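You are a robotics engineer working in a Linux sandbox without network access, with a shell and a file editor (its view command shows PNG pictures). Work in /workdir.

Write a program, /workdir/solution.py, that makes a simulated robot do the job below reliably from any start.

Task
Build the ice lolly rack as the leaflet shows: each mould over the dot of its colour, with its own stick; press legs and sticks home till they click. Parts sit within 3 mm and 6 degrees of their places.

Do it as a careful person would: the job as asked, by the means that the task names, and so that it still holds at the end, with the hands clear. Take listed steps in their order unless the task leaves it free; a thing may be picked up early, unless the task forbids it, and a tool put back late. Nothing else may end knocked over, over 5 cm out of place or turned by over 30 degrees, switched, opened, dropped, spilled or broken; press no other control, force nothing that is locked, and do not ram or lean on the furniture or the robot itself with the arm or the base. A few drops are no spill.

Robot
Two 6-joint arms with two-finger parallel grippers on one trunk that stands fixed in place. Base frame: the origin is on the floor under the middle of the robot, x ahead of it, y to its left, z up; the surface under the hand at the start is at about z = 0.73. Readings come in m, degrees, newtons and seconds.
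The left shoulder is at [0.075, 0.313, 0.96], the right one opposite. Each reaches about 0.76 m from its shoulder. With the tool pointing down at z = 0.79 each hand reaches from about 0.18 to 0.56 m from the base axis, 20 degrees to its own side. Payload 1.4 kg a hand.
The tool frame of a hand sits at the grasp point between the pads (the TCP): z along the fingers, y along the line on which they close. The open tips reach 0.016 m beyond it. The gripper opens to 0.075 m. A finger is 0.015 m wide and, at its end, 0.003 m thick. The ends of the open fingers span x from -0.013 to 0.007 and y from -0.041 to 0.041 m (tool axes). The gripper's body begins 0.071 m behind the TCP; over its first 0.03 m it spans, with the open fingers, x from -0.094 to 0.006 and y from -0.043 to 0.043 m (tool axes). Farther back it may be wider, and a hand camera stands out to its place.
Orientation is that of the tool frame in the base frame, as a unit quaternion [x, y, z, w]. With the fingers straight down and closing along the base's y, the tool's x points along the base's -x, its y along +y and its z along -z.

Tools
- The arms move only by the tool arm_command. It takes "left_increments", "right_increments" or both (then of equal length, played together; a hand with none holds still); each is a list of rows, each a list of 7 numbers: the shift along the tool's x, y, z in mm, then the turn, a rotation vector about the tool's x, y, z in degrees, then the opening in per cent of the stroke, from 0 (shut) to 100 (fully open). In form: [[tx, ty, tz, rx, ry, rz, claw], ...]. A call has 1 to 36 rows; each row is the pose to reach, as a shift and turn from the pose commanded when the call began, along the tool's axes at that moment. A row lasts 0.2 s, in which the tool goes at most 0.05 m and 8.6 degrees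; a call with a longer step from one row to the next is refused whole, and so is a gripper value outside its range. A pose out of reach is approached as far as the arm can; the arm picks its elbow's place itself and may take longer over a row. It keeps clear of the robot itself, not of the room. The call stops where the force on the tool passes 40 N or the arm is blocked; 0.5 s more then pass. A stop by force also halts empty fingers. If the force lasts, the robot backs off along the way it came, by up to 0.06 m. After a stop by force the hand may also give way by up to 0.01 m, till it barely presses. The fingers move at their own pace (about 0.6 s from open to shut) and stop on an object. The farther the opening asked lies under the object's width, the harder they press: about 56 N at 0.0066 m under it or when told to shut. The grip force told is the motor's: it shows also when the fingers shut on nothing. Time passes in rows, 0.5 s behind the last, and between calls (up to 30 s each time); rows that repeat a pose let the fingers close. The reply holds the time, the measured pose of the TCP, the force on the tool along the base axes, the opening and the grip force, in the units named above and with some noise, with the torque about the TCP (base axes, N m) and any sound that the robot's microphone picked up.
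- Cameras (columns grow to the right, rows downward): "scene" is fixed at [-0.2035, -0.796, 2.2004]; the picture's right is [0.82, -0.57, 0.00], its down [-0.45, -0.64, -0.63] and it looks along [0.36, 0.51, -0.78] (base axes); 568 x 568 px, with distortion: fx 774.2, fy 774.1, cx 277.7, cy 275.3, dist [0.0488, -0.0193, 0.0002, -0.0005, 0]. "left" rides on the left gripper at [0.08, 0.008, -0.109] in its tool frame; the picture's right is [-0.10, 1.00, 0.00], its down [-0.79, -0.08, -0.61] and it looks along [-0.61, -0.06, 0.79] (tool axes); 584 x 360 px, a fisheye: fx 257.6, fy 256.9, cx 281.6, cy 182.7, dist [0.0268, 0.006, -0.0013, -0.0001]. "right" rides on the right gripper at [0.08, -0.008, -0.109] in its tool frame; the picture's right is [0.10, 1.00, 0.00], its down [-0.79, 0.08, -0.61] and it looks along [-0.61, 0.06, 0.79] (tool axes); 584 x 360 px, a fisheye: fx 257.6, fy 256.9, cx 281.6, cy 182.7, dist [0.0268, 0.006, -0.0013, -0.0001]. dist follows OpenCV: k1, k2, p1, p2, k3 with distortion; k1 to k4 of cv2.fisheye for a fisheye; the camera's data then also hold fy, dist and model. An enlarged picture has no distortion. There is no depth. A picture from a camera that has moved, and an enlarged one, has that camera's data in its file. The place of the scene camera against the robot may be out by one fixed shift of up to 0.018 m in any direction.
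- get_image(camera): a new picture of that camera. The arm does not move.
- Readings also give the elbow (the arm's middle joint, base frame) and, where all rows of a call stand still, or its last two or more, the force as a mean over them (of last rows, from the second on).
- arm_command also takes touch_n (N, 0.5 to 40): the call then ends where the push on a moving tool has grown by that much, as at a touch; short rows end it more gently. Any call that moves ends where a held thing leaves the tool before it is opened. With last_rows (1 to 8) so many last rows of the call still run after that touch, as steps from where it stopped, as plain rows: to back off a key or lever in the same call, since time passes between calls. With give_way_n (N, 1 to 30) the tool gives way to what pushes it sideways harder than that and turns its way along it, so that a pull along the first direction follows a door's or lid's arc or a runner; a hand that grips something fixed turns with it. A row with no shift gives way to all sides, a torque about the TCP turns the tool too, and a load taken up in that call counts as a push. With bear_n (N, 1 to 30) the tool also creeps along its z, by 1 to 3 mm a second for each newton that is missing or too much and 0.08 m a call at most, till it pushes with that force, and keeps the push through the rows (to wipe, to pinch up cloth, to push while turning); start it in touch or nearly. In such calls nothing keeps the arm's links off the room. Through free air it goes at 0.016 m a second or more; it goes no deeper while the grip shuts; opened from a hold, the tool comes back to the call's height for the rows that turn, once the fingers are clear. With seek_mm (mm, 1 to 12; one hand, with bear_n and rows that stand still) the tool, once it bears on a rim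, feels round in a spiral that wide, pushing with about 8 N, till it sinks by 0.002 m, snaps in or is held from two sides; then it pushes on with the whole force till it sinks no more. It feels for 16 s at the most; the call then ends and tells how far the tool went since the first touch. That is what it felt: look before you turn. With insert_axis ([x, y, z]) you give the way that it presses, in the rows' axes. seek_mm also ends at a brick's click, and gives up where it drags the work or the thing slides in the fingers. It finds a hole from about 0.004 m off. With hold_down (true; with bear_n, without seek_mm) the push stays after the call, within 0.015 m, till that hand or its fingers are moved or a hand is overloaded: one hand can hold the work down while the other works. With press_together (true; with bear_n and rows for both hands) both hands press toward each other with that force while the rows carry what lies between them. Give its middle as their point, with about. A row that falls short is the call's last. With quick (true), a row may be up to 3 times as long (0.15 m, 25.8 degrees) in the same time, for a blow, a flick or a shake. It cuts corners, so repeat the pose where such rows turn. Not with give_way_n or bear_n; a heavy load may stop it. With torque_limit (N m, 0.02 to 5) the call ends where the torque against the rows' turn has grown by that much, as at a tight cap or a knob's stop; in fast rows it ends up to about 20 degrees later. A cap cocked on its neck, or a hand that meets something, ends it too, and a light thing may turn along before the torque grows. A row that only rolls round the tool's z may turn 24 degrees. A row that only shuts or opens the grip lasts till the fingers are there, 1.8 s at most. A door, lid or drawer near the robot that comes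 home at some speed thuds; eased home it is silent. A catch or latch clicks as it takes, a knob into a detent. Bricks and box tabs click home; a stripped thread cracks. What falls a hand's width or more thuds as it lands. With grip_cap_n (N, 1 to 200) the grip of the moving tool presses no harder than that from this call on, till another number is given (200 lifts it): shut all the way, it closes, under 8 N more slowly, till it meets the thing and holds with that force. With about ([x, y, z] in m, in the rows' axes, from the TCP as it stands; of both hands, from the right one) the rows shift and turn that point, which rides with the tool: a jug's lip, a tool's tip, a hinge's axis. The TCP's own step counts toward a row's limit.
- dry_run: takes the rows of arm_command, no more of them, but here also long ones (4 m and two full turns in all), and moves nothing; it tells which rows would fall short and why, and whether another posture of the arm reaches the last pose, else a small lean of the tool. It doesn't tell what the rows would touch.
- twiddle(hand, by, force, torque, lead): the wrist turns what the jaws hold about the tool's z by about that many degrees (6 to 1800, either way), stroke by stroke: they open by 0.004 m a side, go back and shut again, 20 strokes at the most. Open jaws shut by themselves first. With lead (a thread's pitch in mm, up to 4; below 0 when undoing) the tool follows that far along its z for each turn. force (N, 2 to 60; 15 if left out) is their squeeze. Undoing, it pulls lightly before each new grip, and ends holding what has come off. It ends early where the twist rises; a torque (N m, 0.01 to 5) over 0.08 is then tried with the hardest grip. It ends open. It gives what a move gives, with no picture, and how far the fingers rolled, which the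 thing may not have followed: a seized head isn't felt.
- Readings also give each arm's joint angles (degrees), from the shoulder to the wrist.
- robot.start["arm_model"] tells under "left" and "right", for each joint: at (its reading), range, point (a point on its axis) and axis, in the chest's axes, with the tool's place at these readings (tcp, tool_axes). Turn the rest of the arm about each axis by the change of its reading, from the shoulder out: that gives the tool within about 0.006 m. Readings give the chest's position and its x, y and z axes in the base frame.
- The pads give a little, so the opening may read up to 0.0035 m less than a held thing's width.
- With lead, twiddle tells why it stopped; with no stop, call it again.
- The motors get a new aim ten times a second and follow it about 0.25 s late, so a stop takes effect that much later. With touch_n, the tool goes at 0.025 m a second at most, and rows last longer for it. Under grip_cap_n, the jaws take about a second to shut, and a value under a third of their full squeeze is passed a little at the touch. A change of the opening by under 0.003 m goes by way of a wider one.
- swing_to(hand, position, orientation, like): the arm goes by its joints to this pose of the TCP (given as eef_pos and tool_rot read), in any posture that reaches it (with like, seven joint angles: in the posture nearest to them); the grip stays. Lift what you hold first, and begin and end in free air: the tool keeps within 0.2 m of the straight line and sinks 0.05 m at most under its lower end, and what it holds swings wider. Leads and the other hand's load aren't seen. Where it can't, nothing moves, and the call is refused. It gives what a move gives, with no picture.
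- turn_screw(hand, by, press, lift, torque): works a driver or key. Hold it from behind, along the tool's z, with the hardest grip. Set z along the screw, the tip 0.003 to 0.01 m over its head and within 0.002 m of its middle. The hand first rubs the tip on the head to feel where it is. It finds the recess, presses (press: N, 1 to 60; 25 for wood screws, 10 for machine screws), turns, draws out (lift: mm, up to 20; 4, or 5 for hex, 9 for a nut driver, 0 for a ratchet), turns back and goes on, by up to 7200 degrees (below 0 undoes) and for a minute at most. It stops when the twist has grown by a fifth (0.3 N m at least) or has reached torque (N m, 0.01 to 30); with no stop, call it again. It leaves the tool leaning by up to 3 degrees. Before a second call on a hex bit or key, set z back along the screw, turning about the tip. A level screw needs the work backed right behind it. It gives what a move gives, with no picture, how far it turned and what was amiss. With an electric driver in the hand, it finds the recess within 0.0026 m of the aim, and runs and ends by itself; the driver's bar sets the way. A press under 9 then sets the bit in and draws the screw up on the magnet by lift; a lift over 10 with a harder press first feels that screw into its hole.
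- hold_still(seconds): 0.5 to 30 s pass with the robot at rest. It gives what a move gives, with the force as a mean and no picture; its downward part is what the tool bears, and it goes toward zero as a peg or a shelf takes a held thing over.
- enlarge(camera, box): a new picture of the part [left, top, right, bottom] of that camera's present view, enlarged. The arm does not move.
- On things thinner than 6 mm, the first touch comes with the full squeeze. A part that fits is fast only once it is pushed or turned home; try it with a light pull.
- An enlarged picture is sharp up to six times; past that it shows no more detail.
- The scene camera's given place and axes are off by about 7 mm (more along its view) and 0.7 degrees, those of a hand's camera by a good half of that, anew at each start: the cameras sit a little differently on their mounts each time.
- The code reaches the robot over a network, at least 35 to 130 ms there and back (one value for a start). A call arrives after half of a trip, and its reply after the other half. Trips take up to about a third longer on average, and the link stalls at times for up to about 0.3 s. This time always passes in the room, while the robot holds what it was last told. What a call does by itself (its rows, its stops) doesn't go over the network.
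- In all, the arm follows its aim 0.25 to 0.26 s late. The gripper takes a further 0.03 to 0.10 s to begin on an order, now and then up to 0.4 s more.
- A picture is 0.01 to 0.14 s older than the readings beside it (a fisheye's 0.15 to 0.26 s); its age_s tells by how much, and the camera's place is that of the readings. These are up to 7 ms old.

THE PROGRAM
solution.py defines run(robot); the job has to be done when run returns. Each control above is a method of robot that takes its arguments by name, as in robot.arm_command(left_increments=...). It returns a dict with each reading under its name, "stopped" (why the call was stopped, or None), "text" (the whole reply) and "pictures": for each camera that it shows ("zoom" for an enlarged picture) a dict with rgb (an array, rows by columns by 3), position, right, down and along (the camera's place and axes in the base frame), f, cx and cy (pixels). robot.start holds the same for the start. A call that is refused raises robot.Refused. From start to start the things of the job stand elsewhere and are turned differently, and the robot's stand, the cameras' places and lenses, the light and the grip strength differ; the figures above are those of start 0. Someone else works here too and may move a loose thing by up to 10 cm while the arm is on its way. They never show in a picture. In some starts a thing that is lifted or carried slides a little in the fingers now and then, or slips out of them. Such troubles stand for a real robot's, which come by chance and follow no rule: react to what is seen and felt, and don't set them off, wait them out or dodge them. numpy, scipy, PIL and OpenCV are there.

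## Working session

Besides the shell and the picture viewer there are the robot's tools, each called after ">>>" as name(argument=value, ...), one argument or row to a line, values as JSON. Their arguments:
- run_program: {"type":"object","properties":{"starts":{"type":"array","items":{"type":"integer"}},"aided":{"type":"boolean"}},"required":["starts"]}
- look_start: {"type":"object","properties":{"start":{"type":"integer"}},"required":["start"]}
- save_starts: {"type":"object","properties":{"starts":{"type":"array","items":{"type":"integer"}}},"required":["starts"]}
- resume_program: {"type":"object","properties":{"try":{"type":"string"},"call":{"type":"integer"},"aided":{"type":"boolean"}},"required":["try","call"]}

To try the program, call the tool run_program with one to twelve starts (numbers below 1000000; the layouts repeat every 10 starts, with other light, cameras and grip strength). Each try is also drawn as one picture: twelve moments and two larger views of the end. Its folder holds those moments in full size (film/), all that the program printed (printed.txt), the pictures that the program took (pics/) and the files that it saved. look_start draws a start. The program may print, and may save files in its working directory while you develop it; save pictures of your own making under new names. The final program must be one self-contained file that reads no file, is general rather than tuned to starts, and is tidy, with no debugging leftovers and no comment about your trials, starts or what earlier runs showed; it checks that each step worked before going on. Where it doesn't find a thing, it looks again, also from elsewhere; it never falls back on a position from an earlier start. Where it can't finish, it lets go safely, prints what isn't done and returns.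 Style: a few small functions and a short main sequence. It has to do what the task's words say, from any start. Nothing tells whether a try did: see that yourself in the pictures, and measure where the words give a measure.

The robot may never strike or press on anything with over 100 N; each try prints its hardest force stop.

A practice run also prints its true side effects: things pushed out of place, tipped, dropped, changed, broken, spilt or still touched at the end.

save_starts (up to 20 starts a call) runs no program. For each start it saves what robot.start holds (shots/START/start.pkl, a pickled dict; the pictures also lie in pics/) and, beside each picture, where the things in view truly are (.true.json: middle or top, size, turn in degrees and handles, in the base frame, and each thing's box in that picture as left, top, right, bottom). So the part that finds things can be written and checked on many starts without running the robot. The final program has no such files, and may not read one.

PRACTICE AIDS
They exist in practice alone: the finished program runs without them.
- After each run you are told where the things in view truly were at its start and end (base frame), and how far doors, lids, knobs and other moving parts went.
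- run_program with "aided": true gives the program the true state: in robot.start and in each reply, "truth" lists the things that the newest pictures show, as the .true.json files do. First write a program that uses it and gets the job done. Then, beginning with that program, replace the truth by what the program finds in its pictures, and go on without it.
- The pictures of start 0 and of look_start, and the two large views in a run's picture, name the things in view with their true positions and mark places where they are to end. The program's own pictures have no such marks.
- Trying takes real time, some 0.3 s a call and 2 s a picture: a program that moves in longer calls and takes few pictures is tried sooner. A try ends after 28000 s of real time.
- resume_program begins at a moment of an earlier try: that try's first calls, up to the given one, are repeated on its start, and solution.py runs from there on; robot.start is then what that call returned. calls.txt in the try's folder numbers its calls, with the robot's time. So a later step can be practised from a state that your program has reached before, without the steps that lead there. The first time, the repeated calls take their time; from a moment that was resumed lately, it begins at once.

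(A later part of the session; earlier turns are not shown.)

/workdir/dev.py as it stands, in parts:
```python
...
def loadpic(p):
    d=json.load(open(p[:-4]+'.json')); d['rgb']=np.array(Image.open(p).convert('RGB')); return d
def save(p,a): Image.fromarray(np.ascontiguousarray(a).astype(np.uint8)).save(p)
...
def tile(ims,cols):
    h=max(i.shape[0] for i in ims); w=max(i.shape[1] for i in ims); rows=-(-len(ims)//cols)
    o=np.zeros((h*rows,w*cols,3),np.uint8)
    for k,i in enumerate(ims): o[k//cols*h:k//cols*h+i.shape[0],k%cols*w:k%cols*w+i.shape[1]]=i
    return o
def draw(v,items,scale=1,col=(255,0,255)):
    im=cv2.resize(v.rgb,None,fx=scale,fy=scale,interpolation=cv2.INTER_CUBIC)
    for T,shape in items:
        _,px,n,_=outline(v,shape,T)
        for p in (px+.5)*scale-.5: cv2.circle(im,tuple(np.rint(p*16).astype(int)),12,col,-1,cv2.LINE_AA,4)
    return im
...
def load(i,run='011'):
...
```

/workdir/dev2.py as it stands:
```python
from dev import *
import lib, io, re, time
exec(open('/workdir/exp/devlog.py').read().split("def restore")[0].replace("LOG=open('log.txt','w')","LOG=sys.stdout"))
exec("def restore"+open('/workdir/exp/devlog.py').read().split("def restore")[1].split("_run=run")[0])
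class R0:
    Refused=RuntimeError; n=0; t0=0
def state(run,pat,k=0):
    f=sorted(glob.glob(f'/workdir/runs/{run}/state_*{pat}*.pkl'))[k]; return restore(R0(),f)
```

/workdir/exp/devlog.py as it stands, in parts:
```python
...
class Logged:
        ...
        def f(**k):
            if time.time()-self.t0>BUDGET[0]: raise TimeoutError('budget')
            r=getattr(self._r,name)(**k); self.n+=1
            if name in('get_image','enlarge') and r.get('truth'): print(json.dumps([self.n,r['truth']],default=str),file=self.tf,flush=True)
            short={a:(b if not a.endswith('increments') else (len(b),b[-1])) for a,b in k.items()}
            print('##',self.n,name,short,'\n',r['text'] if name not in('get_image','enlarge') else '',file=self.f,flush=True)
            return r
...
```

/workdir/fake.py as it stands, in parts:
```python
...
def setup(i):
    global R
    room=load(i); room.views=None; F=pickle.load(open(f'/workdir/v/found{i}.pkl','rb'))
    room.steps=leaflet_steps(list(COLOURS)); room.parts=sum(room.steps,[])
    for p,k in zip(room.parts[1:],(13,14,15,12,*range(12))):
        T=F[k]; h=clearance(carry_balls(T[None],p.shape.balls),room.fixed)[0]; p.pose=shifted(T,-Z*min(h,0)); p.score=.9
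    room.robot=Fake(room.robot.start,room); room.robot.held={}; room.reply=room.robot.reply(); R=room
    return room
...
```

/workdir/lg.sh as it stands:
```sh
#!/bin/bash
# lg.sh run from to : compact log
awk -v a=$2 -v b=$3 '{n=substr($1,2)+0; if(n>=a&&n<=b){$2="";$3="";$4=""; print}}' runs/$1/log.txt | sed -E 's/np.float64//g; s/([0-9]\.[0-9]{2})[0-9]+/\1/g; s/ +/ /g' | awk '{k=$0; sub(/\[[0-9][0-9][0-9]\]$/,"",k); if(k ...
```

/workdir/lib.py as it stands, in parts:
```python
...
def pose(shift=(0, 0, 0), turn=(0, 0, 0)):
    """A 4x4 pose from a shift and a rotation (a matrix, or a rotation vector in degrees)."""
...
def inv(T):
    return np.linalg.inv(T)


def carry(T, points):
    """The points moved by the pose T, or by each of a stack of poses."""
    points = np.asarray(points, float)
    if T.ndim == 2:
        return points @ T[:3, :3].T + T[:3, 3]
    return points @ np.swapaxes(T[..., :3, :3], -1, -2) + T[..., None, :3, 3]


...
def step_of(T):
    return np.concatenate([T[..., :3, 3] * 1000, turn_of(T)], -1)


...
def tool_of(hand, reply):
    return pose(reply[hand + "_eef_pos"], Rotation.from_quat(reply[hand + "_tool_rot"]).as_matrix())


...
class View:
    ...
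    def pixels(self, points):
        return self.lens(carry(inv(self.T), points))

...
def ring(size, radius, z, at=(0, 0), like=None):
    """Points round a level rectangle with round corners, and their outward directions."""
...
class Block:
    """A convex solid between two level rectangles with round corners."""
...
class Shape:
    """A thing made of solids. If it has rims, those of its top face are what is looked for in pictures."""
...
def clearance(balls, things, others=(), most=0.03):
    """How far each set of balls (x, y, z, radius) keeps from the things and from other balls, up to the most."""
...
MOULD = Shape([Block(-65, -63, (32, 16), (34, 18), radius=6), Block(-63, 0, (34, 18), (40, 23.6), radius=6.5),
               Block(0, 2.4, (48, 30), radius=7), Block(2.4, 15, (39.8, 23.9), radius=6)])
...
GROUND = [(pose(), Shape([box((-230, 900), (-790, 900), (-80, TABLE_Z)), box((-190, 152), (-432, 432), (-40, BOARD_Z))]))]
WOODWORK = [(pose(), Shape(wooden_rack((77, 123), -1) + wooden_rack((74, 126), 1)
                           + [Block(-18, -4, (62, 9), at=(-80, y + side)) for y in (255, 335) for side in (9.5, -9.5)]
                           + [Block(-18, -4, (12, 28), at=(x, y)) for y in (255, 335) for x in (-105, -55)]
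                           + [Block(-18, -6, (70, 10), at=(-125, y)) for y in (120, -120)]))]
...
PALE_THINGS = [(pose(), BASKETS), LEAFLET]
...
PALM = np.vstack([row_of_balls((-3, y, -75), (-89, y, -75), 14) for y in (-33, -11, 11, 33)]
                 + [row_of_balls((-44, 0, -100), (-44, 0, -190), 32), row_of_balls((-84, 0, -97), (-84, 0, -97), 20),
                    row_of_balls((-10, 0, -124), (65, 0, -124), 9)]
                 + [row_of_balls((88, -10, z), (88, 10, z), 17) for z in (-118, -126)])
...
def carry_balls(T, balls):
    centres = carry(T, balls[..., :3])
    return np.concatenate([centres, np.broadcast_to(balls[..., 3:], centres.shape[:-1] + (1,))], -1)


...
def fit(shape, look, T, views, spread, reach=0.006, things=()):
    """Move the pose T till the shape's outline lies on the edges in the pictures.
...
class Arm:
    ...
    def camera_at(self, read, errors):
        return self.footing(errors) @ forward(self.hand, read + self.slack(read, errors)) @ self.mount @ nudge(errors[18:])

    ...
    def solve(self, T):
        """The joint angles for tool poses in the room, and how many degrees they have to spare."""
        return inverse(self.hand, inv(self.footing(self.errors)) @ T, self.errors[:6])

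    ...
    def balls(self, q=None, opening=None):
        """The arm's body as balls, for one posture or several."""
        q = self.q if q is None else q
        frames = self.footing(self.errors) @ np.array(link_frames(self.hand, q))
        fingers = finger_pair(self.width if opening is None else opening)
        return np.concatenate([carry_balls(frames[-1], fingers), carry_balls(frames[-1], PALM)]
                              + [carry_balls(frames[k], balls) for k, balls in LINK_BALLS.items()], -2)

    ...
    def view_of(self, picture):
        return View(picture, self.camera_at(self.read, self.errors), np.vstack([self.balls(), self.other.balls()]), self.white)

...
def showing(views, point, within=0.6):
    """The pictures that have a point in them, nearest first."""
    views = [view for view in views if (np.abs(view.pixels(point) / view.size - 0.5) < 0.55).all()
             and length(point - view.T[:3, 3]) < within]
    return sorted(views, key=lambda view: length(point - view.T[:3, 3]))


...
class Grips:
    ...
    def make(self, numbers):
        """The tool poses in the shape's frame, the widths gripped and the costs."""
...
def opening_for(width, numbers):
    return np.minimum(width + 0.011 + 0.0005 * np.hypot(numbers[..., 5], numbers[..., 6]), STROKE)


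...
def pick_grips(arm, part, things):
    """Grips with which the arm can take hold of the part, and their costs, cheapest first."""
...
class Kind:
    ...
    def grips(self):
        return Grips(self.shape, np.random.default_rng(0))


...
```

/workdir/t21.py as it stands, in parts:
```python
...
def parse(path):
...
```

```bash
cd /workdir; grep -A24 -E '^## (429|430|431|432) ' runs/019_start29/replies.txt | grep -E '^##|eef_pos|joint ang|reach|stopped' | cut -c1-220; ./lg.sh 019_start29 374 480 140 | head -60
```

```text
## 429 arm_command {'left_increments': (5, [33.605, 23.467, 19.054, -1.283, 1.407, 0.446, 0.0])} 
left_eef_pos: [0.299, 0.1052, 0.8156]
left_joint angles: [41.2, 15.3, 0.0, 126.4, 25.6, 102.8, 38.0]
right_eef_pos: [0.2917, -0.0246, 0.9542]
right_joint angles: [51.1, -9.3, 0.0, 168.2, -53.3, 107.0, 99.4]
## 430 arm_command {'left_increments': (5, [20.809, 16.712, 11.821, -1.56, 1.797, 0.554, 0.0])} 
left_eef_pos: [0.2745, 0.1361, 0.7892]
left_joint angles: [40.1, 16.9, 0.0, 132.1, 23.9, 103.5, 37.4]
right_eef_pos: [0.2917, -0.0246, 0.9542]
right_joint angles: [51.1, -9.3, 0.0, 168.2, -53.3, 107.0, 99.4]
## 431 arm_command {'left_increments': (5, [42.683, 37.027, 18.282, -0.977, 1.395, 0.346, 0.0])} 
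left_eef_pos: [0.2598, 0.1474, 0.7762]
left_joint angles: [40.0, 16.6, 0.0, 136.9, 20.0, 103.1, 37.2]
left hand out of reach, approached as far as the arm can: row 2 (row 2: the arm would meet the robot's body; short by 0.009 m and 0.0 degrees)
right_eef_pos: [0.2916, -0.0246, 0.9542]
right_joint angles: [51.1, -9.3, 0.0, 168.2, -53.3, 107.0, 99.4]
## 432 arm_command {'left_increments': (6, [-37.091, -28.267, -12.989, 1.256, -2.43, -0.859, 0.0])} 
left_eef_pos: [0.2869, 0.1199, 0.7926]
left_joint angles: [40.8, 19.4, 0.0, 127.3, 25.9, 103.3, 38.0]
right_eef_pos: [0.2916, -0.0246, 0.9542]
right_joint angles: [51.1, -9.3, 0.0, 168.2, -53.3, 107.0, 99.4]
## 433 arm_command {'left_increments': (18, [-56.01, -11.868, -113.52, 0.474, -0.8, -0.191, 0.0])} 
left_eef_pos: [0.3115, 0.0958, 0.9107]
#374 sits red mould 0.84 [-0.34 0.71 -0.34 -0.1 0.31 -0.7 ] [045]
#374 ===== red stick 0
#383 inspect 0.96 [046]
#383 try right 2.86 [ 1. 1. 1.23 -1.55 86.65 1.83 3.58]
#387 pre-grasp 0.91 [ 1.11 1.62 -1.75 0.06 -0.17 0.29] [047]
#391 gripped [-1.35 -0.14 0.58 0.3 -0.38 -0. ] 0.04 0.04
#392 own right 59.18 pass ((2.26), (0.00), array([ 8.05, 0. , 31.86, 0. , 163.1 , 0. ]), array([-114.09, -88.58, 106.38, -51.17, 11.53, 13.3
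#403 watch 0.93 [ 0.88 0.65 -2.44 0.59 0.94 -2.78] 0.04 [048]
#406 pre-grasp 1 [ 0.95 0.02 -0.29 -0.04 -0.03 -0.41] [050]
#408 gripped [ 0.86 -0.73 0.54 0.31 -0. -0.01] 0.00 0.00
#410 own left 0.03 pass None
#417 watch 0.87 [ 2.97 -1.6 -3.3 0.07 0. -0.79] 0.00 [051]
#417 onto 0.79 [-0.62 0.49 0.24 -0. 0. -0. ] [053]
#418 over [ 25.12 -19.26 56.41] [ -7.86 -10.13 -0.11] [0.7, 0.1, 14.5]
#420 low [ 38.59 -24.84 54.62] [ -9.29 -12.95 0.44] [-0.3, 2.4, 14.5]
#421 feel [-0. 0.] [ 51.78 -25.29 49.35] [ -9.74 -15.9 1.72] [1.5, 3.6, 11.6]
#422 feel [-0.7 0.7] [ 52.85 -23.69 46.69] [ -9.59 -15.81 2.05] [3.1, 0.8, 12.3]
#423 feel [-1.4 1.4] [ 50.83 -21.7 43.95] [ -9.21 -15.17 2.16] [4.2, -0.3, 10.4]
#424 feel [-2. 2.] [-24. 24.01 -10.74] [ 1.79 1.21 -0.58] [0.2, -0.8, 0.5]
#425 upright [-26.23 26.45 -16.11] [ 1.12 0.65 -0. ] [1.3, -1.3, -0.7]
#426 press 4 [-30.97 31.71 -23.41] [1.35 1.07 0.19] [1.4, -0.6, -0.1]
#427 press 8 [-41.07 43.73 -38.73] [2.53 2.56 0.04] [1.3, -0.8, 0.1]
#428 press 12 [-59.81 62.26 -60.05] [ 3.89 4.05 -0.02] [1.6, -1.0, 0.2]
#429 press 17 [-67.2 72.37 -69.09] [ 2.04 1.34 -0.2 ] [1.2, -1.7, 9.8]
#430 press 23 [-94.07 106.06 -94.06] [6.4 5.33 0.5 ] [0.5, 0.5, 4.4]
#431 press 30 [-108.79 116.94 -106.62] [6.5 6.16 0.46] [1.0, -2.0, -0.4]
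#432 relaxed [-81.89 89.8 -90.75] [6.04 5.4 0.46] [2.6, -1.9, -1.3]
#441 watch 0.98 [ 2.76 1.29 6.79 -0.45 77.77 -0.53] 0.00 [055]
#441 onto 0 [057]
#450 find rack 0.74 [059]
#450 TROUBLE the red mould is no longer where it was
#450 ===== red stick 1
#450 own left 49.67 pass ((4.30), (0.00), array([ 5.06, 0. , -23. , 0. , -59.03, 0. ]), array([-121.32, 112.48, 239.87, -94.34, 131.34, 9.86
#458 watch 0.98 [ 1.59 2.85 2.52 1.35 -0.2 0.68] 0.00 [060]
#458 own left 49.24 pass ((4.30), (0.00), array([ 5.06, 0. , -23. , 0. , -59.03, 0. ]), array([ -94.71, 249.29, 190.64, -109.51, 102.96, -16
#466 watch 0.96 [-1.41 -0.63 -1.43 1.09 -0.76 0.59] 0.00 [062]
#469 pre-grasp 0.87 [-0.95 0.92 -1.23 0.1 0.88 1.7 ] [064]
#472 gripped [ 0.27 0.83 0.33 -0.28 0.1 -0.08] 0.00 0.00
#474 own right 62.54 pass ((2.26), (0.02), array([ 0. , 2.05, 29.58, 114.42, 114.42, -23.66]), array([-128.86, -40.37, 168.36, -45.8 , -43.9
```

```bash
cd /workdir; cat > t32.py <<'EOF'
from dev import *
ims=[]
for i,k in ((1,4),(8,1)):
    room=load(i); F=pickle.load(open(f'v/found{i}.pkl','rb')); T=F[k]; print(i,T.round(3),carry(inv(room.robot_pose),carry(T,MOULD.middle)))
    c=carry(T,MOULD.middle); V=showing(room.views,c)
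    for v in V[:3]:
        im=draw(v,[(T,MOULD)],2); p=(v.pixels(c)*2).astype(int); x0=np.clip(p[0]-230,0,1168-460); y0=np.clip(p[1]-200,0,720-400); ims.append(im[y0:y0+400,x0:x0+460])
save('v/a.jpg',tile(ims,3))
EOF
python3 t32.py
```

```text
1 [[ 0.54 -0.    0.84  0.23]
 [ 0.84  0.11 -0.53  0.37]
 [-0.09  0.99  0.06 -0.02]
 [ 0.    0.    0.    1.  ]] [0.71 0.34 0.74]
8 [[-0.24  0.09  0.97  0.26]
 [ 0.97  0.03  0.24  0.47]
 [-0.01  1.   -0.09 -0.01]
 [ 0.    0.    0.    1.  ]] [0.75 0.4  0.75]
```

View /workdir/v/a.jpg

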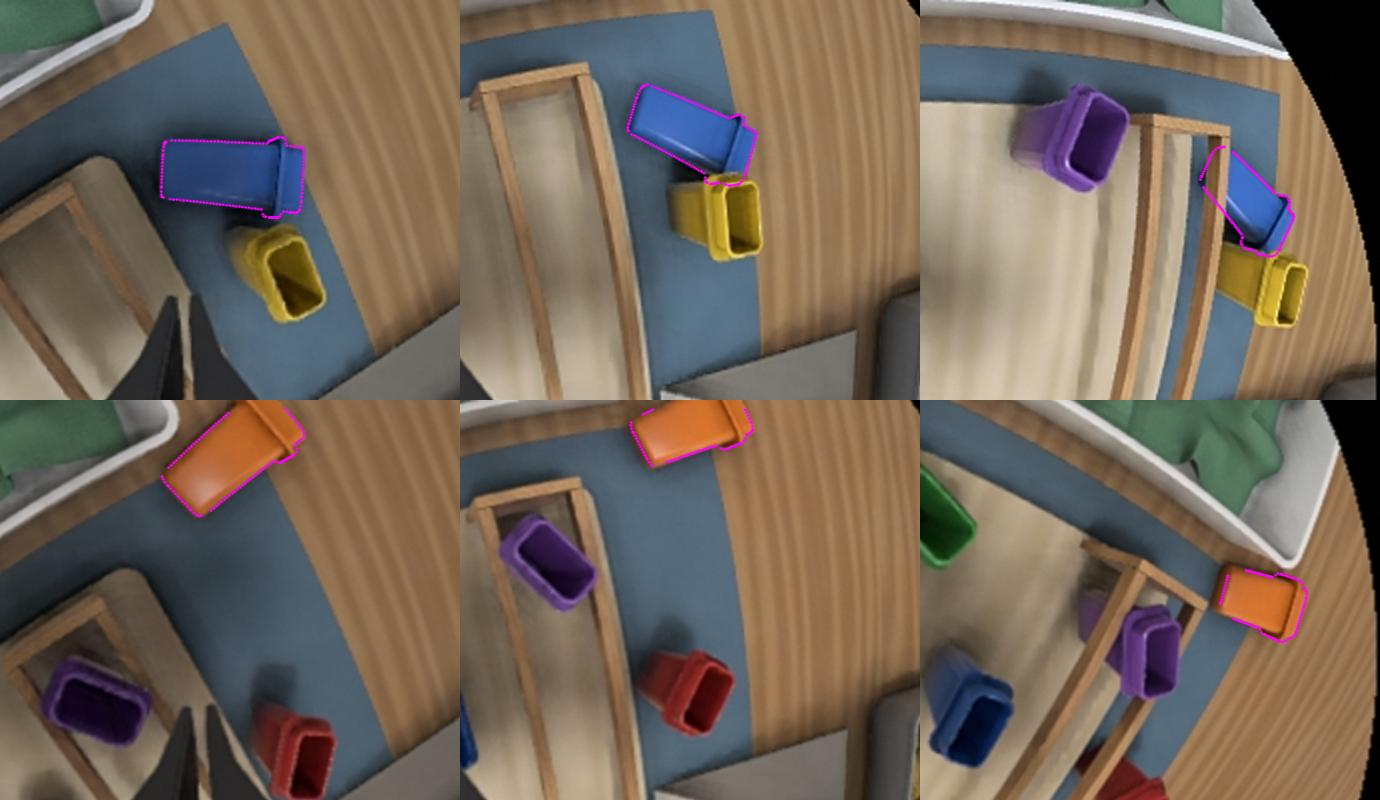

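```bash
cd /workdir; cat > t33.py <<'EOF'
import fake
from fake import *
for i,k in ((1,4),(8,1)):
    room=setup(i); part=room.steps[4][k]; arm=room.arms[0]; print('errors',arm.errors[:6])
    for name,things in (('ground',GROUND),('wood',GROUND+WOODWORK),('fixed',room.fixed),('all',room.things(part))):
        numbers,costs=pick_grips(arm,part,things)
        for n,c in list(zip(numbers,costs))[:3]:
            (T,),(w,),(gc,)=part.kind.grips.make(n[None]); T=part.pose@T; q,sp=arm.solve(T); b=arm.balls(q,opening_for(w,n))
            print(i,name,'cost %.1f grip %.1f'%(c,gc),n,'q',q,'spare %.1f'%sp,'z',T[:3,2],'gap',[round(1e3*clearance(b[None],t)[0],1) for t in (GROUND,WOODWORK,PALE_THINGS,[(part.pose,part.shape)])])
EOF
OMP_NUM_THREADS=1 python3 t33.py
```

```text
errors [-0.01 -0.27  0.4  -3.15  0.54 -0.18]
1 ground cost 0.6 grip 0.2 [  1.     1.     1.67 -28.38 318.61  -6.66  -1.2 ] q [ 7.84 80.14 40.27 14.56 28.19 22.01] spare 18.1 z [ 0.69 -0.37 -0.62] gap [np.float64(6.6), np.float64(-4.3), np.float64(-6.9), np.float64(6.6)]
1 ground cost 0.6 grip 0.2 [  1.     1.     3.64 -26.88 320.24  -3.9   -1.21] q [ 8.68 81.87 37.06 15.92 31.97 22.3 ] spare 14.9 z [ 0.69 -0.42 -0.59] gap [np.float64(6.8), np.float64(-3.6), np.float64(-11.7), np.float64(6.2)]
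1 ground cost 0.7 grip 0.4 [  1.     1.     1.96 -52.01 319.06  -6.55   2.18] q [ 9.31 73.17 55.23  6.72 29.51 26.32] spare 33.1 z [ 0.7  -0.38 -0.61] gap [np.float64(6.9), np.float64(-15.2), np.float64(-24.1), np.float64(6.0)]
1 wood cost 1.7 grip 1.2 [  1.     1.     9.12  -0.81 321.96  -3.77  16.21] q [ 6.35 85.04 30.47 16.54 31.04 36.79] spare 8.3 z [ 0.7  -0.43 -0.57] gap [np.float64(9.5), np.float64(8.9), np.float64(-19.3), np.float64(7.5)]
1 wood cost 2.0 grip 1.2 [  1.     1.     8.31  -0.27 319.28  -7.52  16.24] q [ 4.98 84.6  30.13 18.17 25.58 36.66] spare 8.0 z [ 0.71 -0.36 -0.61] gap [np.float64(9.1), np.float64(4.3), np.float64(-12.1), np.float64(6.7)]
1 wood cost 2.4 grip 0.9 [  1.     1.     9.97 -38.41 308.79 -12.77  -5.67] q [ 5.78 82.99 27.61 30.52 17.24 20.17] spare 5.5 z [ 0.64 -0.22 -0.74] gap [np.float64(15.7), np.float64(2.3), np.float64(7.7), np.float64(6.3)]
1 fixed cost 3.7 grip 1.4 [  1.     1.    10.37 -53.93 302.22 -17.94 -10.26] q [ 4.62 81.71 28.15 34.48  9.08 17.16] spare 6.0 z [ 0.6 -0.1 -0.8] gap [np.float64(13.7), np.float64(1.5), np.float64(21.6), np.float64(5.9)]
1 fixed cost 3.7 grip 0.9 [  1.     1.    11.3  -26.67 309.61 -14.08   5.64] q [ 4.1  82.7  28.57 28.15 15.31 29.58] spare 6.4 z [ 0.65 -0.21 -0.73] gap [np.float64(13.4), np.float64(1.1), np.float64(2.1), np.float64(6.2)]
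1 fixed cost 3.8 grip 1.0 [  1.     1.    12.69 -26.85 311.8  -12.6    2.66] q [ 5.05 80.9  32.76 24.56 18.15 26.43] spare 10.6 z [ 0.67 -0.24 -0.7 ] gap [np.float64(16.5), np.float64(1.1), np.float64(1.2), np.float64(6.2)]
1 all cost 14.0 grip 0.9 [  1.     1.    12.95 -17.36 323.79  -1.94  -8.82] q [ 9.57 85.68 29.51 17.07 35.81 13.58] spare 7.3 z [ 0.7  -0.47 -0.54] gap [np.float64(2.8), np.float64(-1.2), np.float64(-1.1), np.float64(7.1)]
1 all cost 14.4 grip 0.9 [  1.     1.    10.05 -49.73 309.76  -8.98  -8.05] q [ 7.78 81.48 30.85 30.27 22.29 19.6 ] spare 8.7 z [ 0.62 -0.29 -0.73] gap [np.float64(13.3), np.float64(0.3), np.float64(-2.5), np.float64(6.3)]
1 all cost 14.4 grip 0.7 [  1.     1.     8.33 -49.14 308.98 -10.56  -6.97] q [ 7.12 80.61 32.78 28.95 20.13 20.23] spare 10.6 z [ 0.62 -0.26 -0.74] gap [np.float64(12.6), np.float64(-1.9), np.float64(-0.2), np.float64(5.8)]
errors [-0.07 -0.22  0.4  -2.07  0.48 -1.57]
8 ground cost 0.6 grip 0.3 [  1.     1.     0.64 -46.05 324.77   4.08  -1.79] q [ 8.24 75.58 48.94  6.32  0.37 -5.65] spare 26.8 z [ 0.76  0.11 -0.65] gap [np.float64(7.4), np.float64(-7.7), np.float64(-14.0), np.float64(6.4)]
8 ground cost 0.6 grip 0.3 [  1.     1.     1.9  -42.53 325.57   0.24  -5.72] q [  7.38  76.22  47.81   6.32  -4.18 -10.09] spare 25.6 z [ 0.75  0.18 -0.64] gap [np.float64(6.6), np.float64(-11.0), np.float64(-12.0), np.float64(6.4)]
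8 ground cost 0.8 grip 0.5 [  1.     1.     9.5  -35.05 327.17   6.68   0.29] q [ 8.93 76.83 46.28  5.2   3.35 -2.98] spare 24.1 z [ 0.79  0.07 -0.61] gap [np.float64(9.7), np.float64(-16.5), np.float64(-15.7), np.float64(6.0)]
8 wood cost 0.9 grip 0.6 [  1.     1.     3.8  -33.54 326.68  14.76   4.24] q [11.09 79.42 42.63  6.57 13.13  2.26] spare 20.5 z [ 0.8  -0.07 -0.6 ] gap [np.float64(10.5), np.float64(7.4), np.float64(-18.3), np.float64(6.1)]
8 wood cost 0.9 grip 0.7 [  1.     1.     9.93 -26.02 330.86   9.66  11.43] q [ 8.97 77.21 48.49 -1.21  6.15  8.39] spare 26.3 z [ 0.83  0.03 -0.55] gap [np.float64(7.7), np.float64(8.6), np.float64(-9.8), np.float64(6.9)]
8 wood cost 0.9 grip 0.6 [  1.     1.     7.8  -24.58 328.79  12.78   8.62] q [10.18 80.14 41.61  4.74 10.35  6.16] spare 19.4 z [ 0.82 -0.03 -0.58] gap [np.float64(10.4), np.float64(11.8), np.float64(-13.0), np.float64(7.0)]
8 fixed cost 12.1 grip 1.9 [  1.     1.    -1.27 -71.14 314.98 -10.98   8.86] q [  2.93  85.12  23.76  34.06 -17.19  -0.07] spare 1.6 z [ 0.57  0.33 -0.76] gap [np.float64(5.9), np.float64(2.3), np.float64(0.8), np.float64(7.5)]
8 fixed cost 14.5 grip 0.5 [  1.     1.    -0.71 -56.19 326.59 -11.19  -1.12] q [  3.3   74.18  53.05   3.8  -18.75  -8.34] spare 30.9 z [ 0.7   0.37 -0.61] gap [np.float64(0.5), np.float64(-3.0), np.float64(-2.9), np.float64(6.3)]
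8 fixed cost 15.3 grip 1.6 [  1.     1.    10.2  -63.6  325.18  -0.38   0.82] q [ 6.45 69.17 59.57  2.09 -5.47 -4.19] spare 37.4 z [ 0.74  0.19 -0.64] gap [np.float64(18.2), np.float64(-1.9), np.float64(-2.7), np.float64(5.9)]
8 all cost 13.0 grip 1.3 [  1.     1.     3.58 -68.1  323.35  -6.35   7.7 ] q [  4.03  71.22  55.7    6.65 -13.02   0.75] spare 33.5 z [ 0.69  0.28 -0.66] gap [np.float64(12.3), np.float64(-0.7), np.float64(-0.2), np.float64(7.2)]
8 all cost 13.8 grip 1.2 [  1.     1.     9.51 -62.87 321.16  -6.04   6.42] q [  4.42  74.18  46.88  14.63 -12.16  -0.48] spare 24.7 z [ 0.67  0.27 -0.69] gap [np.float64(18.3), np.float64(0.5), np.float64(-1.6), np.float64(6.6)]
8 all cost 13.8 grip 0.9 [  1.     1.     7.4  -62.77 317.77  -7.8    3.88] q [  4.24  79.91  33.69  25.75 -13.6   -3.56] spare 11.5 z [ 0.62  0.29 -0.73] gap [np.float64(16.3), np.float64(-1.9), np.float64(-1.9), np.float64(6.6)]
```

```bash
cd /workdir; cat > t34.py <<'EOF'
from dev import *
def wire(im,v,T,solid,s,col):
    for P in (solid.low,solid.high):
        px=v.pixels(carry(T,P))*s+(s-1)/2; cv2.polylines(im,[np.rint(px).astype(np.int32)],True,col,1,cv2.LINE_AA)
ims=[]
for i in (8,1):
    room=load(i)
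    for c in ((.2,.49,.02),(.17,.21,.0)):
        c=np.array(c); V=showing(room.views,c,.7)
        for v in (V[0],V[1],V[3]):
            im=cv2.resize(v.rgb,None,fx=2,fy=2,interpolation=cv2.INTER_CUBIC)
            for T,sh in PALE_THINGS:
                for so in sh.solids[:2]: wire(im,v,T,so,2,(255,0,255))
            p=(v.pixels(c)*2).astype(int); x0=np.clip(p[0]-250,0,1168-500); y0=np.clip(p[1]-180,0,720-360); ims.append(im[y0:y0+360,x0:x0+500])
save('v/a.jpg',tile(ims,3))
EOF
python3 t34.py
```

```text
Traceback (most recent call last):
  File "/workdir/t34.py", line 10, in <module>
    for v in (V[0],V[1],V[3]):
                        ~^^^
IndexError: list index out of range
```

View /workdir/v/a.jpg

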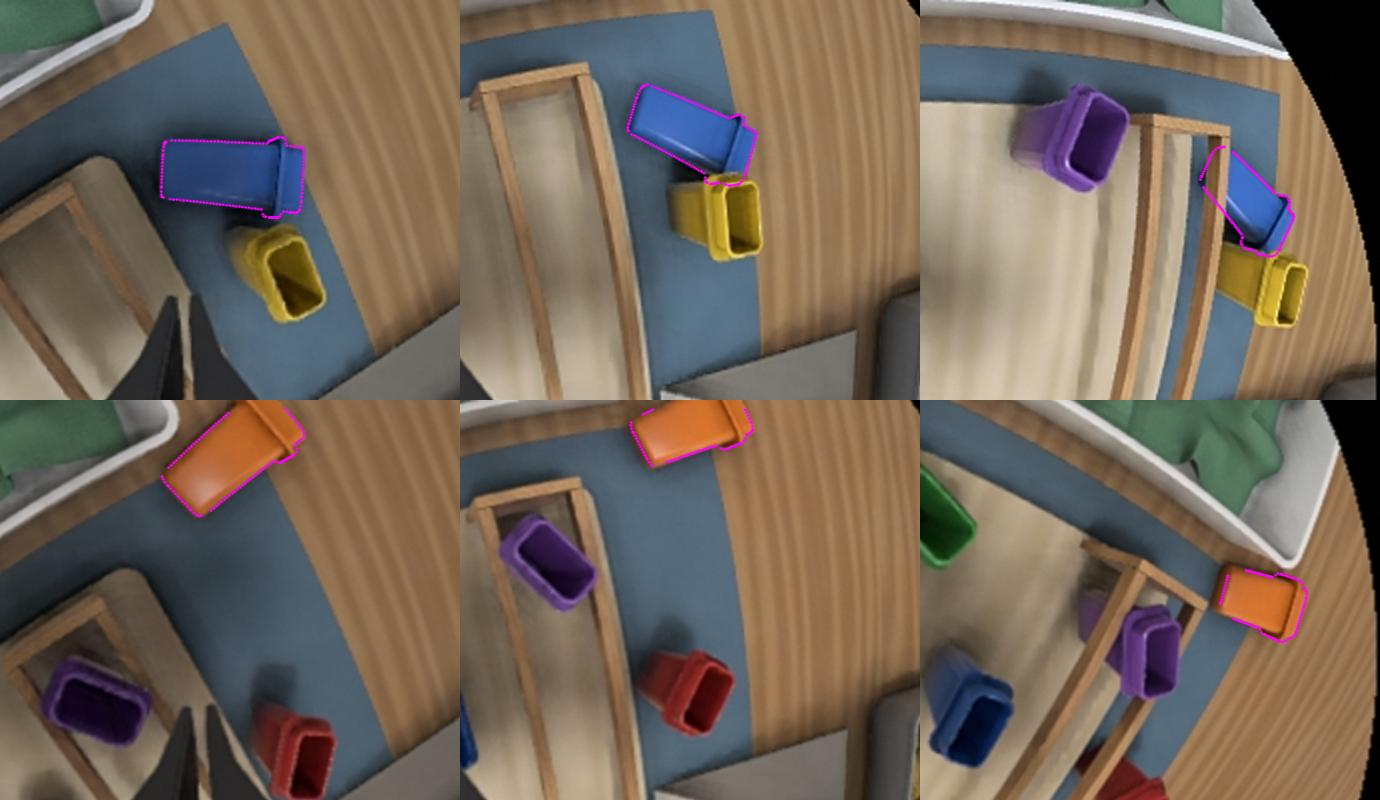

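```bash
cd /workdir; sed -i 's/(V\[0\],V\[1\],V\[3\])/(V[0],V[1],V[min(3,len(V)-1)])/' t34.py; python3 t34.py
```

```text
(no output)
```

View /workdir/v/a.jpg

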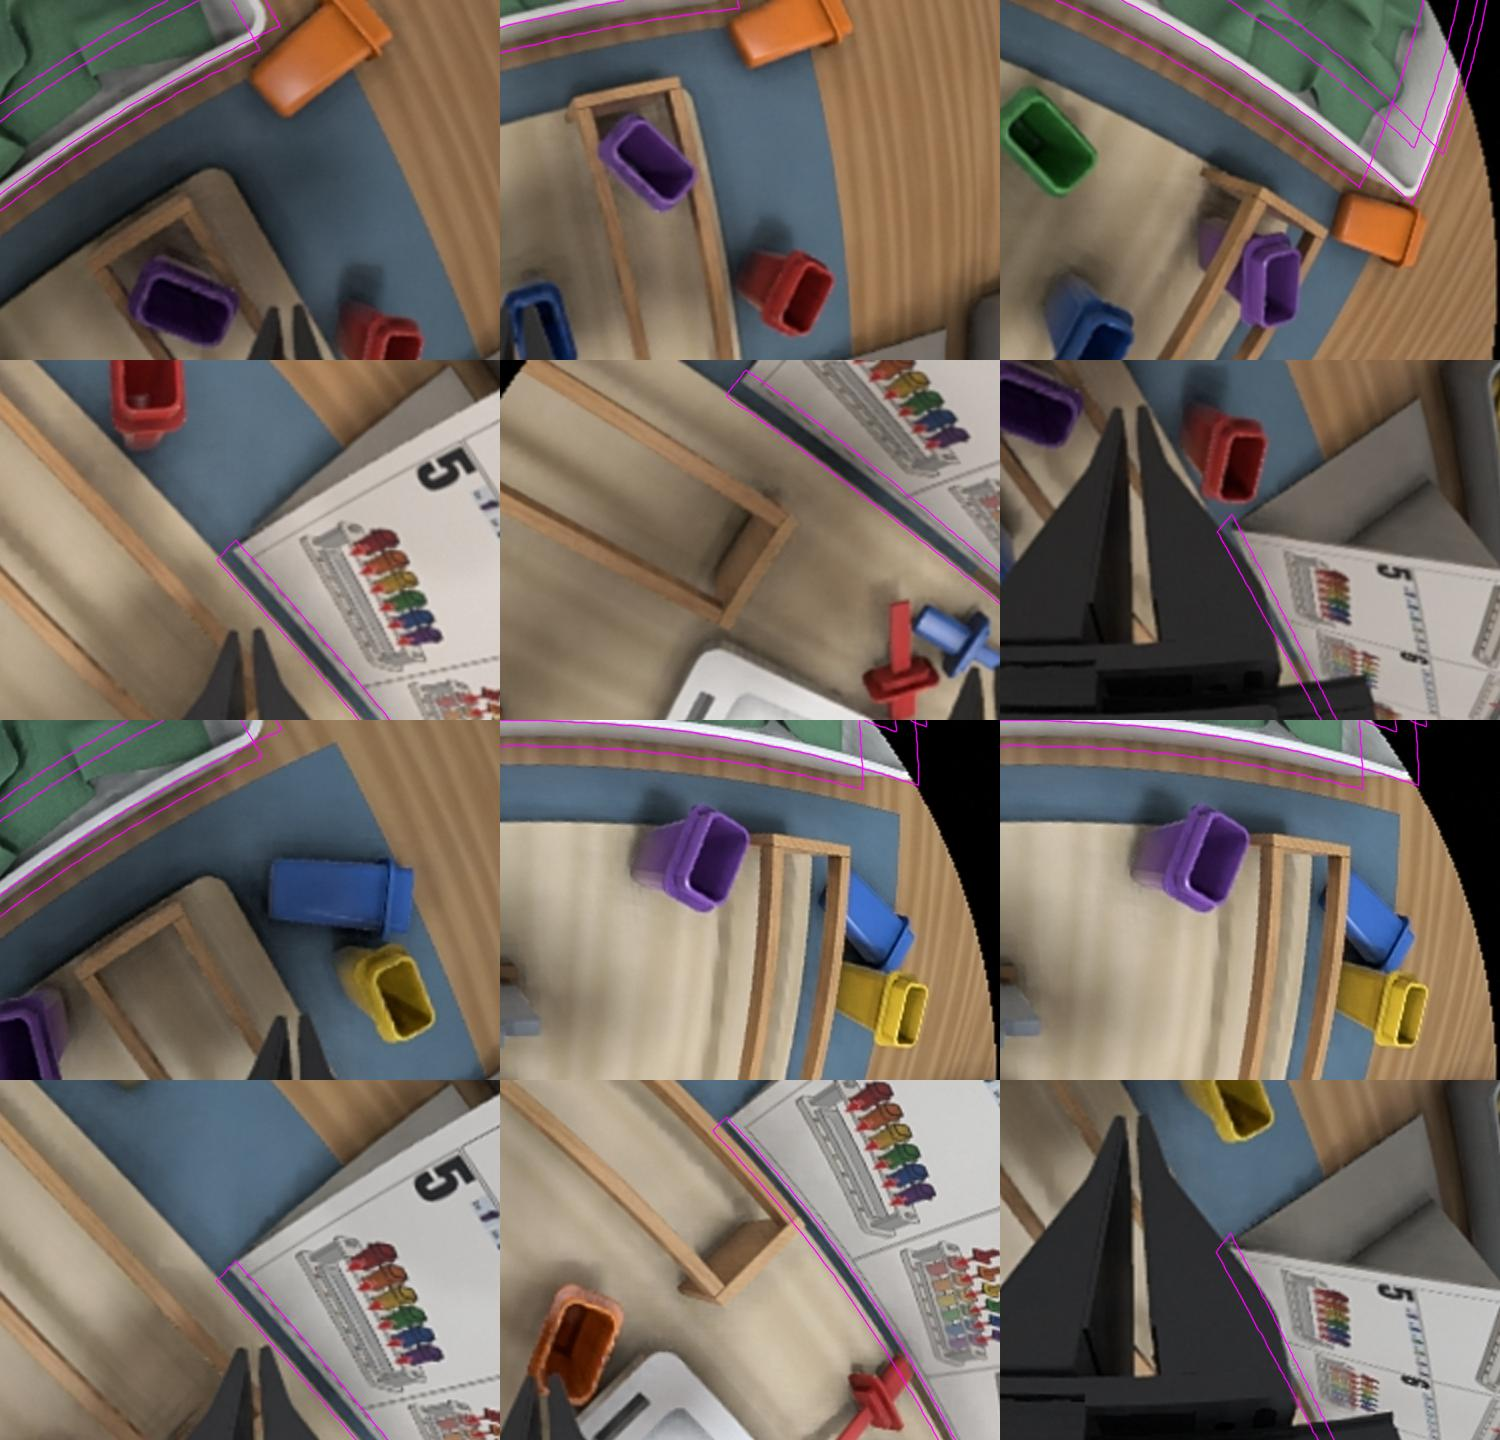

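```bash
cd /workdir; cat > t35.py <<'EOF'
from dev import *
ims=[]
RIM=Shape([Block(-50,0,(380,250),radius=15)],rims=[ring((380,250),15,0)])
for i in range(10):
    room=load(i); V=showing(room.views,np.array([.05,.49,.02]),.5)
    T,s,_=fit(RIM,'white',pose((.012,.608,.027)),V,[10,10,10,.1,.1,2],.008); print(i,len(V),step_of(T),round(s,2))
    if i in(8,3):
        for v in V[:3]: ims.append(draw(v,[(T,RIM)]))
save('v/a.jpg',tile(ims,3))
EOF
python3 t35.py
```

```text
0 6 [ 17.22 601.    31.57  -0.26  -0.07  -0.26] 0.68
1 4 [ 13.41 604.11  30.55  -0.     0.01   0.09] 0.83
2 6 [ 17.32 601.25  26.82  -0.09  -0.01  -0.29] 0.5
3 6 [ 17.94 609.69  30.31   0.01  -0.01   0.06] 0.34
4 7 [ 19.51 599.93  28.96  -0.15  -0.01  -0.1 ] 0.57
5 7 [ 16.46 602.2   27.31  -0.14   0.04   0.04] 0.52
6 6 [ 17.81 601.27  28.62  -0.08  -0.     0.1 ] 0.56
7 6 [ 17.97 600.93  29.43  -0.08   0.01  -0.19] 0.51
8 4 [  7.75 601.18  36.46   0.01   0.     0.05] 0.88
9 6 [ 15.77 600.64  28.98  -0.16  -0.05   0.09] 0.54
```

View /workdir/v/a.jpg

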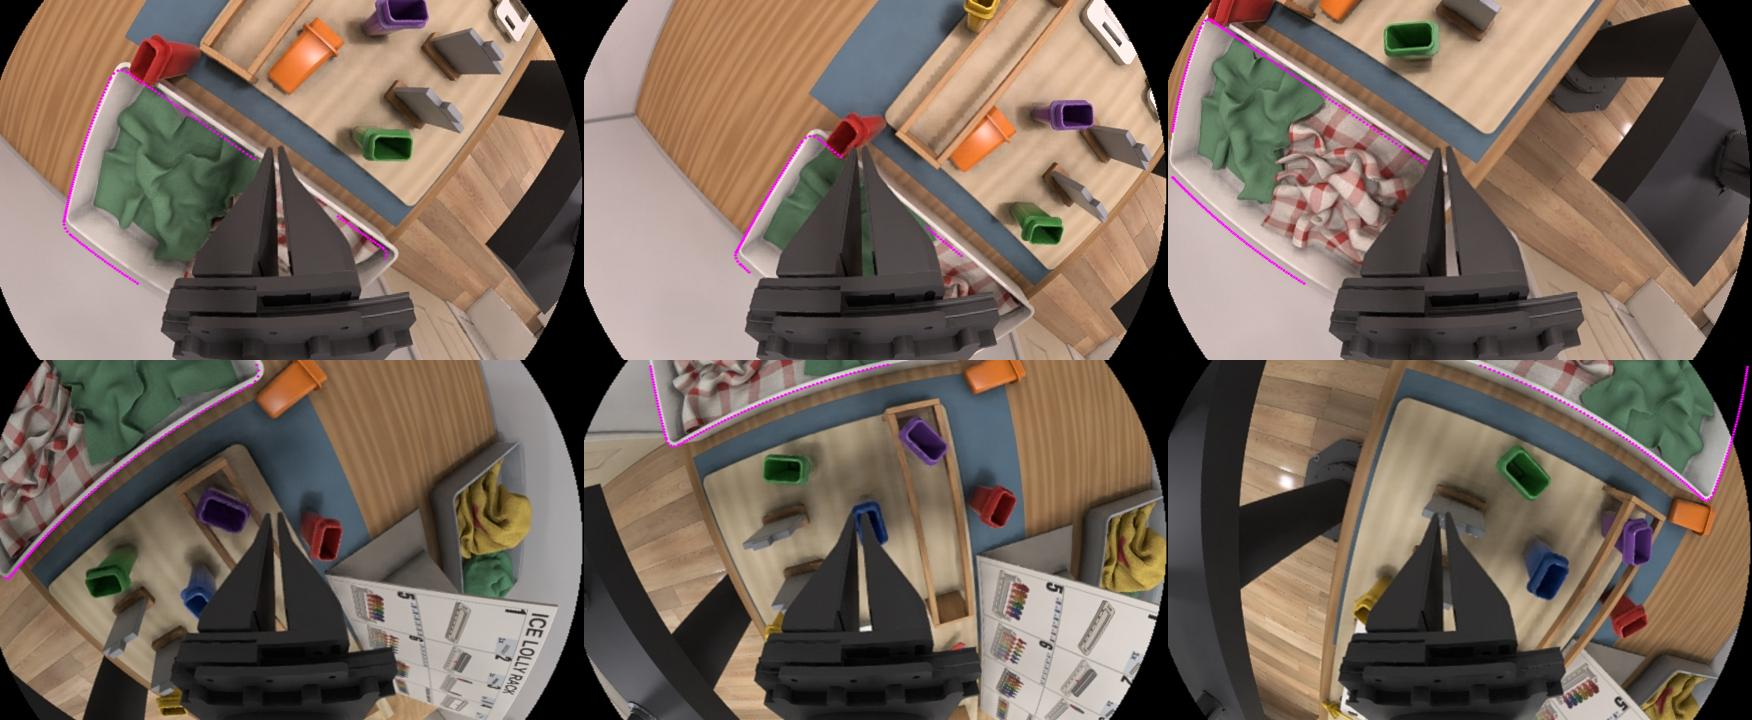

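```bash
cd /workdir; cat > rp.py <<'EOF'
"""views of a recorded run, rebuilt with the run's calibration"""
from dev2 import *
from t21 import parse
def recorded(run):
    room=state(run,'surveyed'); R=parse(f'/workdir/runs/{run}/replies.txt'); pics=sorted(glob.glob(f'/workdir/runs/{run}/pics/*.png'))
    pics=[p for p in pics if not os.path.basename(p).startswith('000')]
    return room,R,pics
if __name__=='__main__':
    room,R,pics=recorded(sys.argv[1]); print(len(pics),sum(d['name'] in('get_image','enlarge') for d in R),sum(d['name']=='hold_still' for d in R),pics[:12]); print(json.load(open(pics[-1][:-4]+'.json')))
EOF
python3 rp.py 019_start25
```

```text
113 113 113 ['/workdir/runs/019_start25/pics/006_left.png', '/workdir/runs/019_start25/pics/010_zoom.png', '/workdir/runs/019_start25/pics/013_zoom.png', '/workdir/runs/019_start25/pics/017_zoom.png', '/workdir/runs/019_start25/pics/022_zoom.png', '/workdir/runs/019_start25/pics/026_zoom.png', '/workdir/runs/019_start25/pics/029_zoom.png', '/workdir/runs/019_start25/pics/033_zoom.png', '/workdir/runs/019_start25/pics/037_zoom.png', '/workdir/runs/019_start25/pics/040_zoom.png', '/workdir/runs/019_start25/pics/044_zoom.png', '/workdir/runs/019_start25/pics/049_zoom.png']
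{'position': [0.319, -0.0602, 0.9688], 'right': [-0.5115, -0.787, 0.3449], 'down': [-0.859, 0.4781, -0.183], 'along': [-0.0209, -0.3899, -0.9206], 'f': 1231.4, 'cx': 355.1, 'cy': 782.8, 'age_s': 0.217}
```

```bash
cd /workdir; cat > rp.py <<'EOF'
"""views of a recorded run, rebuilt with the run's calibration"""
from dev2 import *
from t21 import parse
class Rec:
    def __init__(s,run):
        s.run=run; s.room=state(run,'surveyed'); s.R={d['n']:d for d in parse(f'/workdir/runs/{run}/replies.txt')}
        pics=[p for p in sorted(glob.glob(f'/workdir/runs/{run}/pics/*.png'),key=lambda p:int(os.path.basename(p).split('_')[0])) if not os.path.basename(p).startswith('000')]
        s.pics=dict(zip([n for n,d in s.R.items() if d['name'] in('get_image','enlarge')],pics))
    def goto(s,n):
        while 'left_eef_pos' not in s.R[n]: n-=1
        s.room.reply=s.R[n]
        for a in s.room.arms: a.aim=tool_of(a.hand,s.R[n])
    def arm(s,n): return s.room.arms[s.R[n]['args']['camera']=='right']
    def view(s,n): s.goto(n); return s.arm(n).view_of(loadpic(s.pics[n]))
EOF
cat > t36.py <<'EOF'
from rp import *
ims=[]
CAM=np.array([.088,0,-.122])
for run in ('019_start25','019_start23','019_start29','019_start27','019_start22'):
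    r=Rec(run)
    for n in r.pics:
        if n<150 or r.R[n]['name']!='enlarge': continue
        r.goto(n); a=r.arm(n); o=a.other; pic=json.load(open(r.pics[n][:-4]+'.json')); p=carry(inv(a.camera_at(a.read,a.errors))@o.tool,CAM); px=p[:2]/p[2]*pic['f']+(pic['cx'],pic['cy'])
        if p[2]>.1 and (np.abs(px-292)<250).all():
            v=r.view(n); im=v.rgb.copy(); im=(255*(im/255)**.6).astype(np.uint8)
            for b in carry_balls(o.tool,PALM[-12:]):
                c=v.pixels(b[:3]); cv2.circle(im,tuple(c.astype(int)),int(b[3]*v.f[0]/carry(inv(v.T),b[:3])[2]),(255,0,255),1)
            c=px.astype(int).clip(160,424); ims.append(im[c[1]-160:c[1]+160,c[0]-160:c[0]+160]); print(run,n,o.hand,carry(inv(o.tool),v.T[:3,3])*1e3,px,v.f[0]/p[2]/1e3)
save('v/a.jpg',tile(ims[:15],5))
EOF
python3 t36.py
```

```text
019_start25 258 right [-138.05  178.36  121.8 ] [110.48 467.46] 2.005293132012944
019_start25 297 left [ -58.23 -283.39  -78.34] [525.26 441.33] 1.4178312242365572
019_start25 353 right [-170.12  279.39  -63.73] [ 59.47 449.92] 1.321061917406003
019_start25 367 right [-169.86  271.53  -63.81] [ 61.25 449.52] 1.317405960084271
019_start25 414 left [-154.24  -52.48  157.13] [239.92 228.83] 2.646850620717094
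019_start25 419 left [-263.23  -18.86   72.16] [502.86 131.05] 3.6448297096909767
019_start25 426 left [-168.41  -22.79  150.49] [342.42 341.91] 2.601196817926742
019_start25 435 right [-155.71   20.93  195.37] [478.8 472.5] 2.091936892631098
019_start23 333 left [ -56.78 -262.48  -71.98] [522.77 440.09] 1.3937840377665267
019_start23 436 right [-146.31   33.2   185.79] [206.24 480.38] 3.7074655495744215
019_start29 469 left [ 87.06 -10.91 182.44] [247.76 510.75] 2.6673171885249074
019_start27 422 right [-26.93 263.01 -93.39] [ 63.08 437.12] 1.4742902299914733
```

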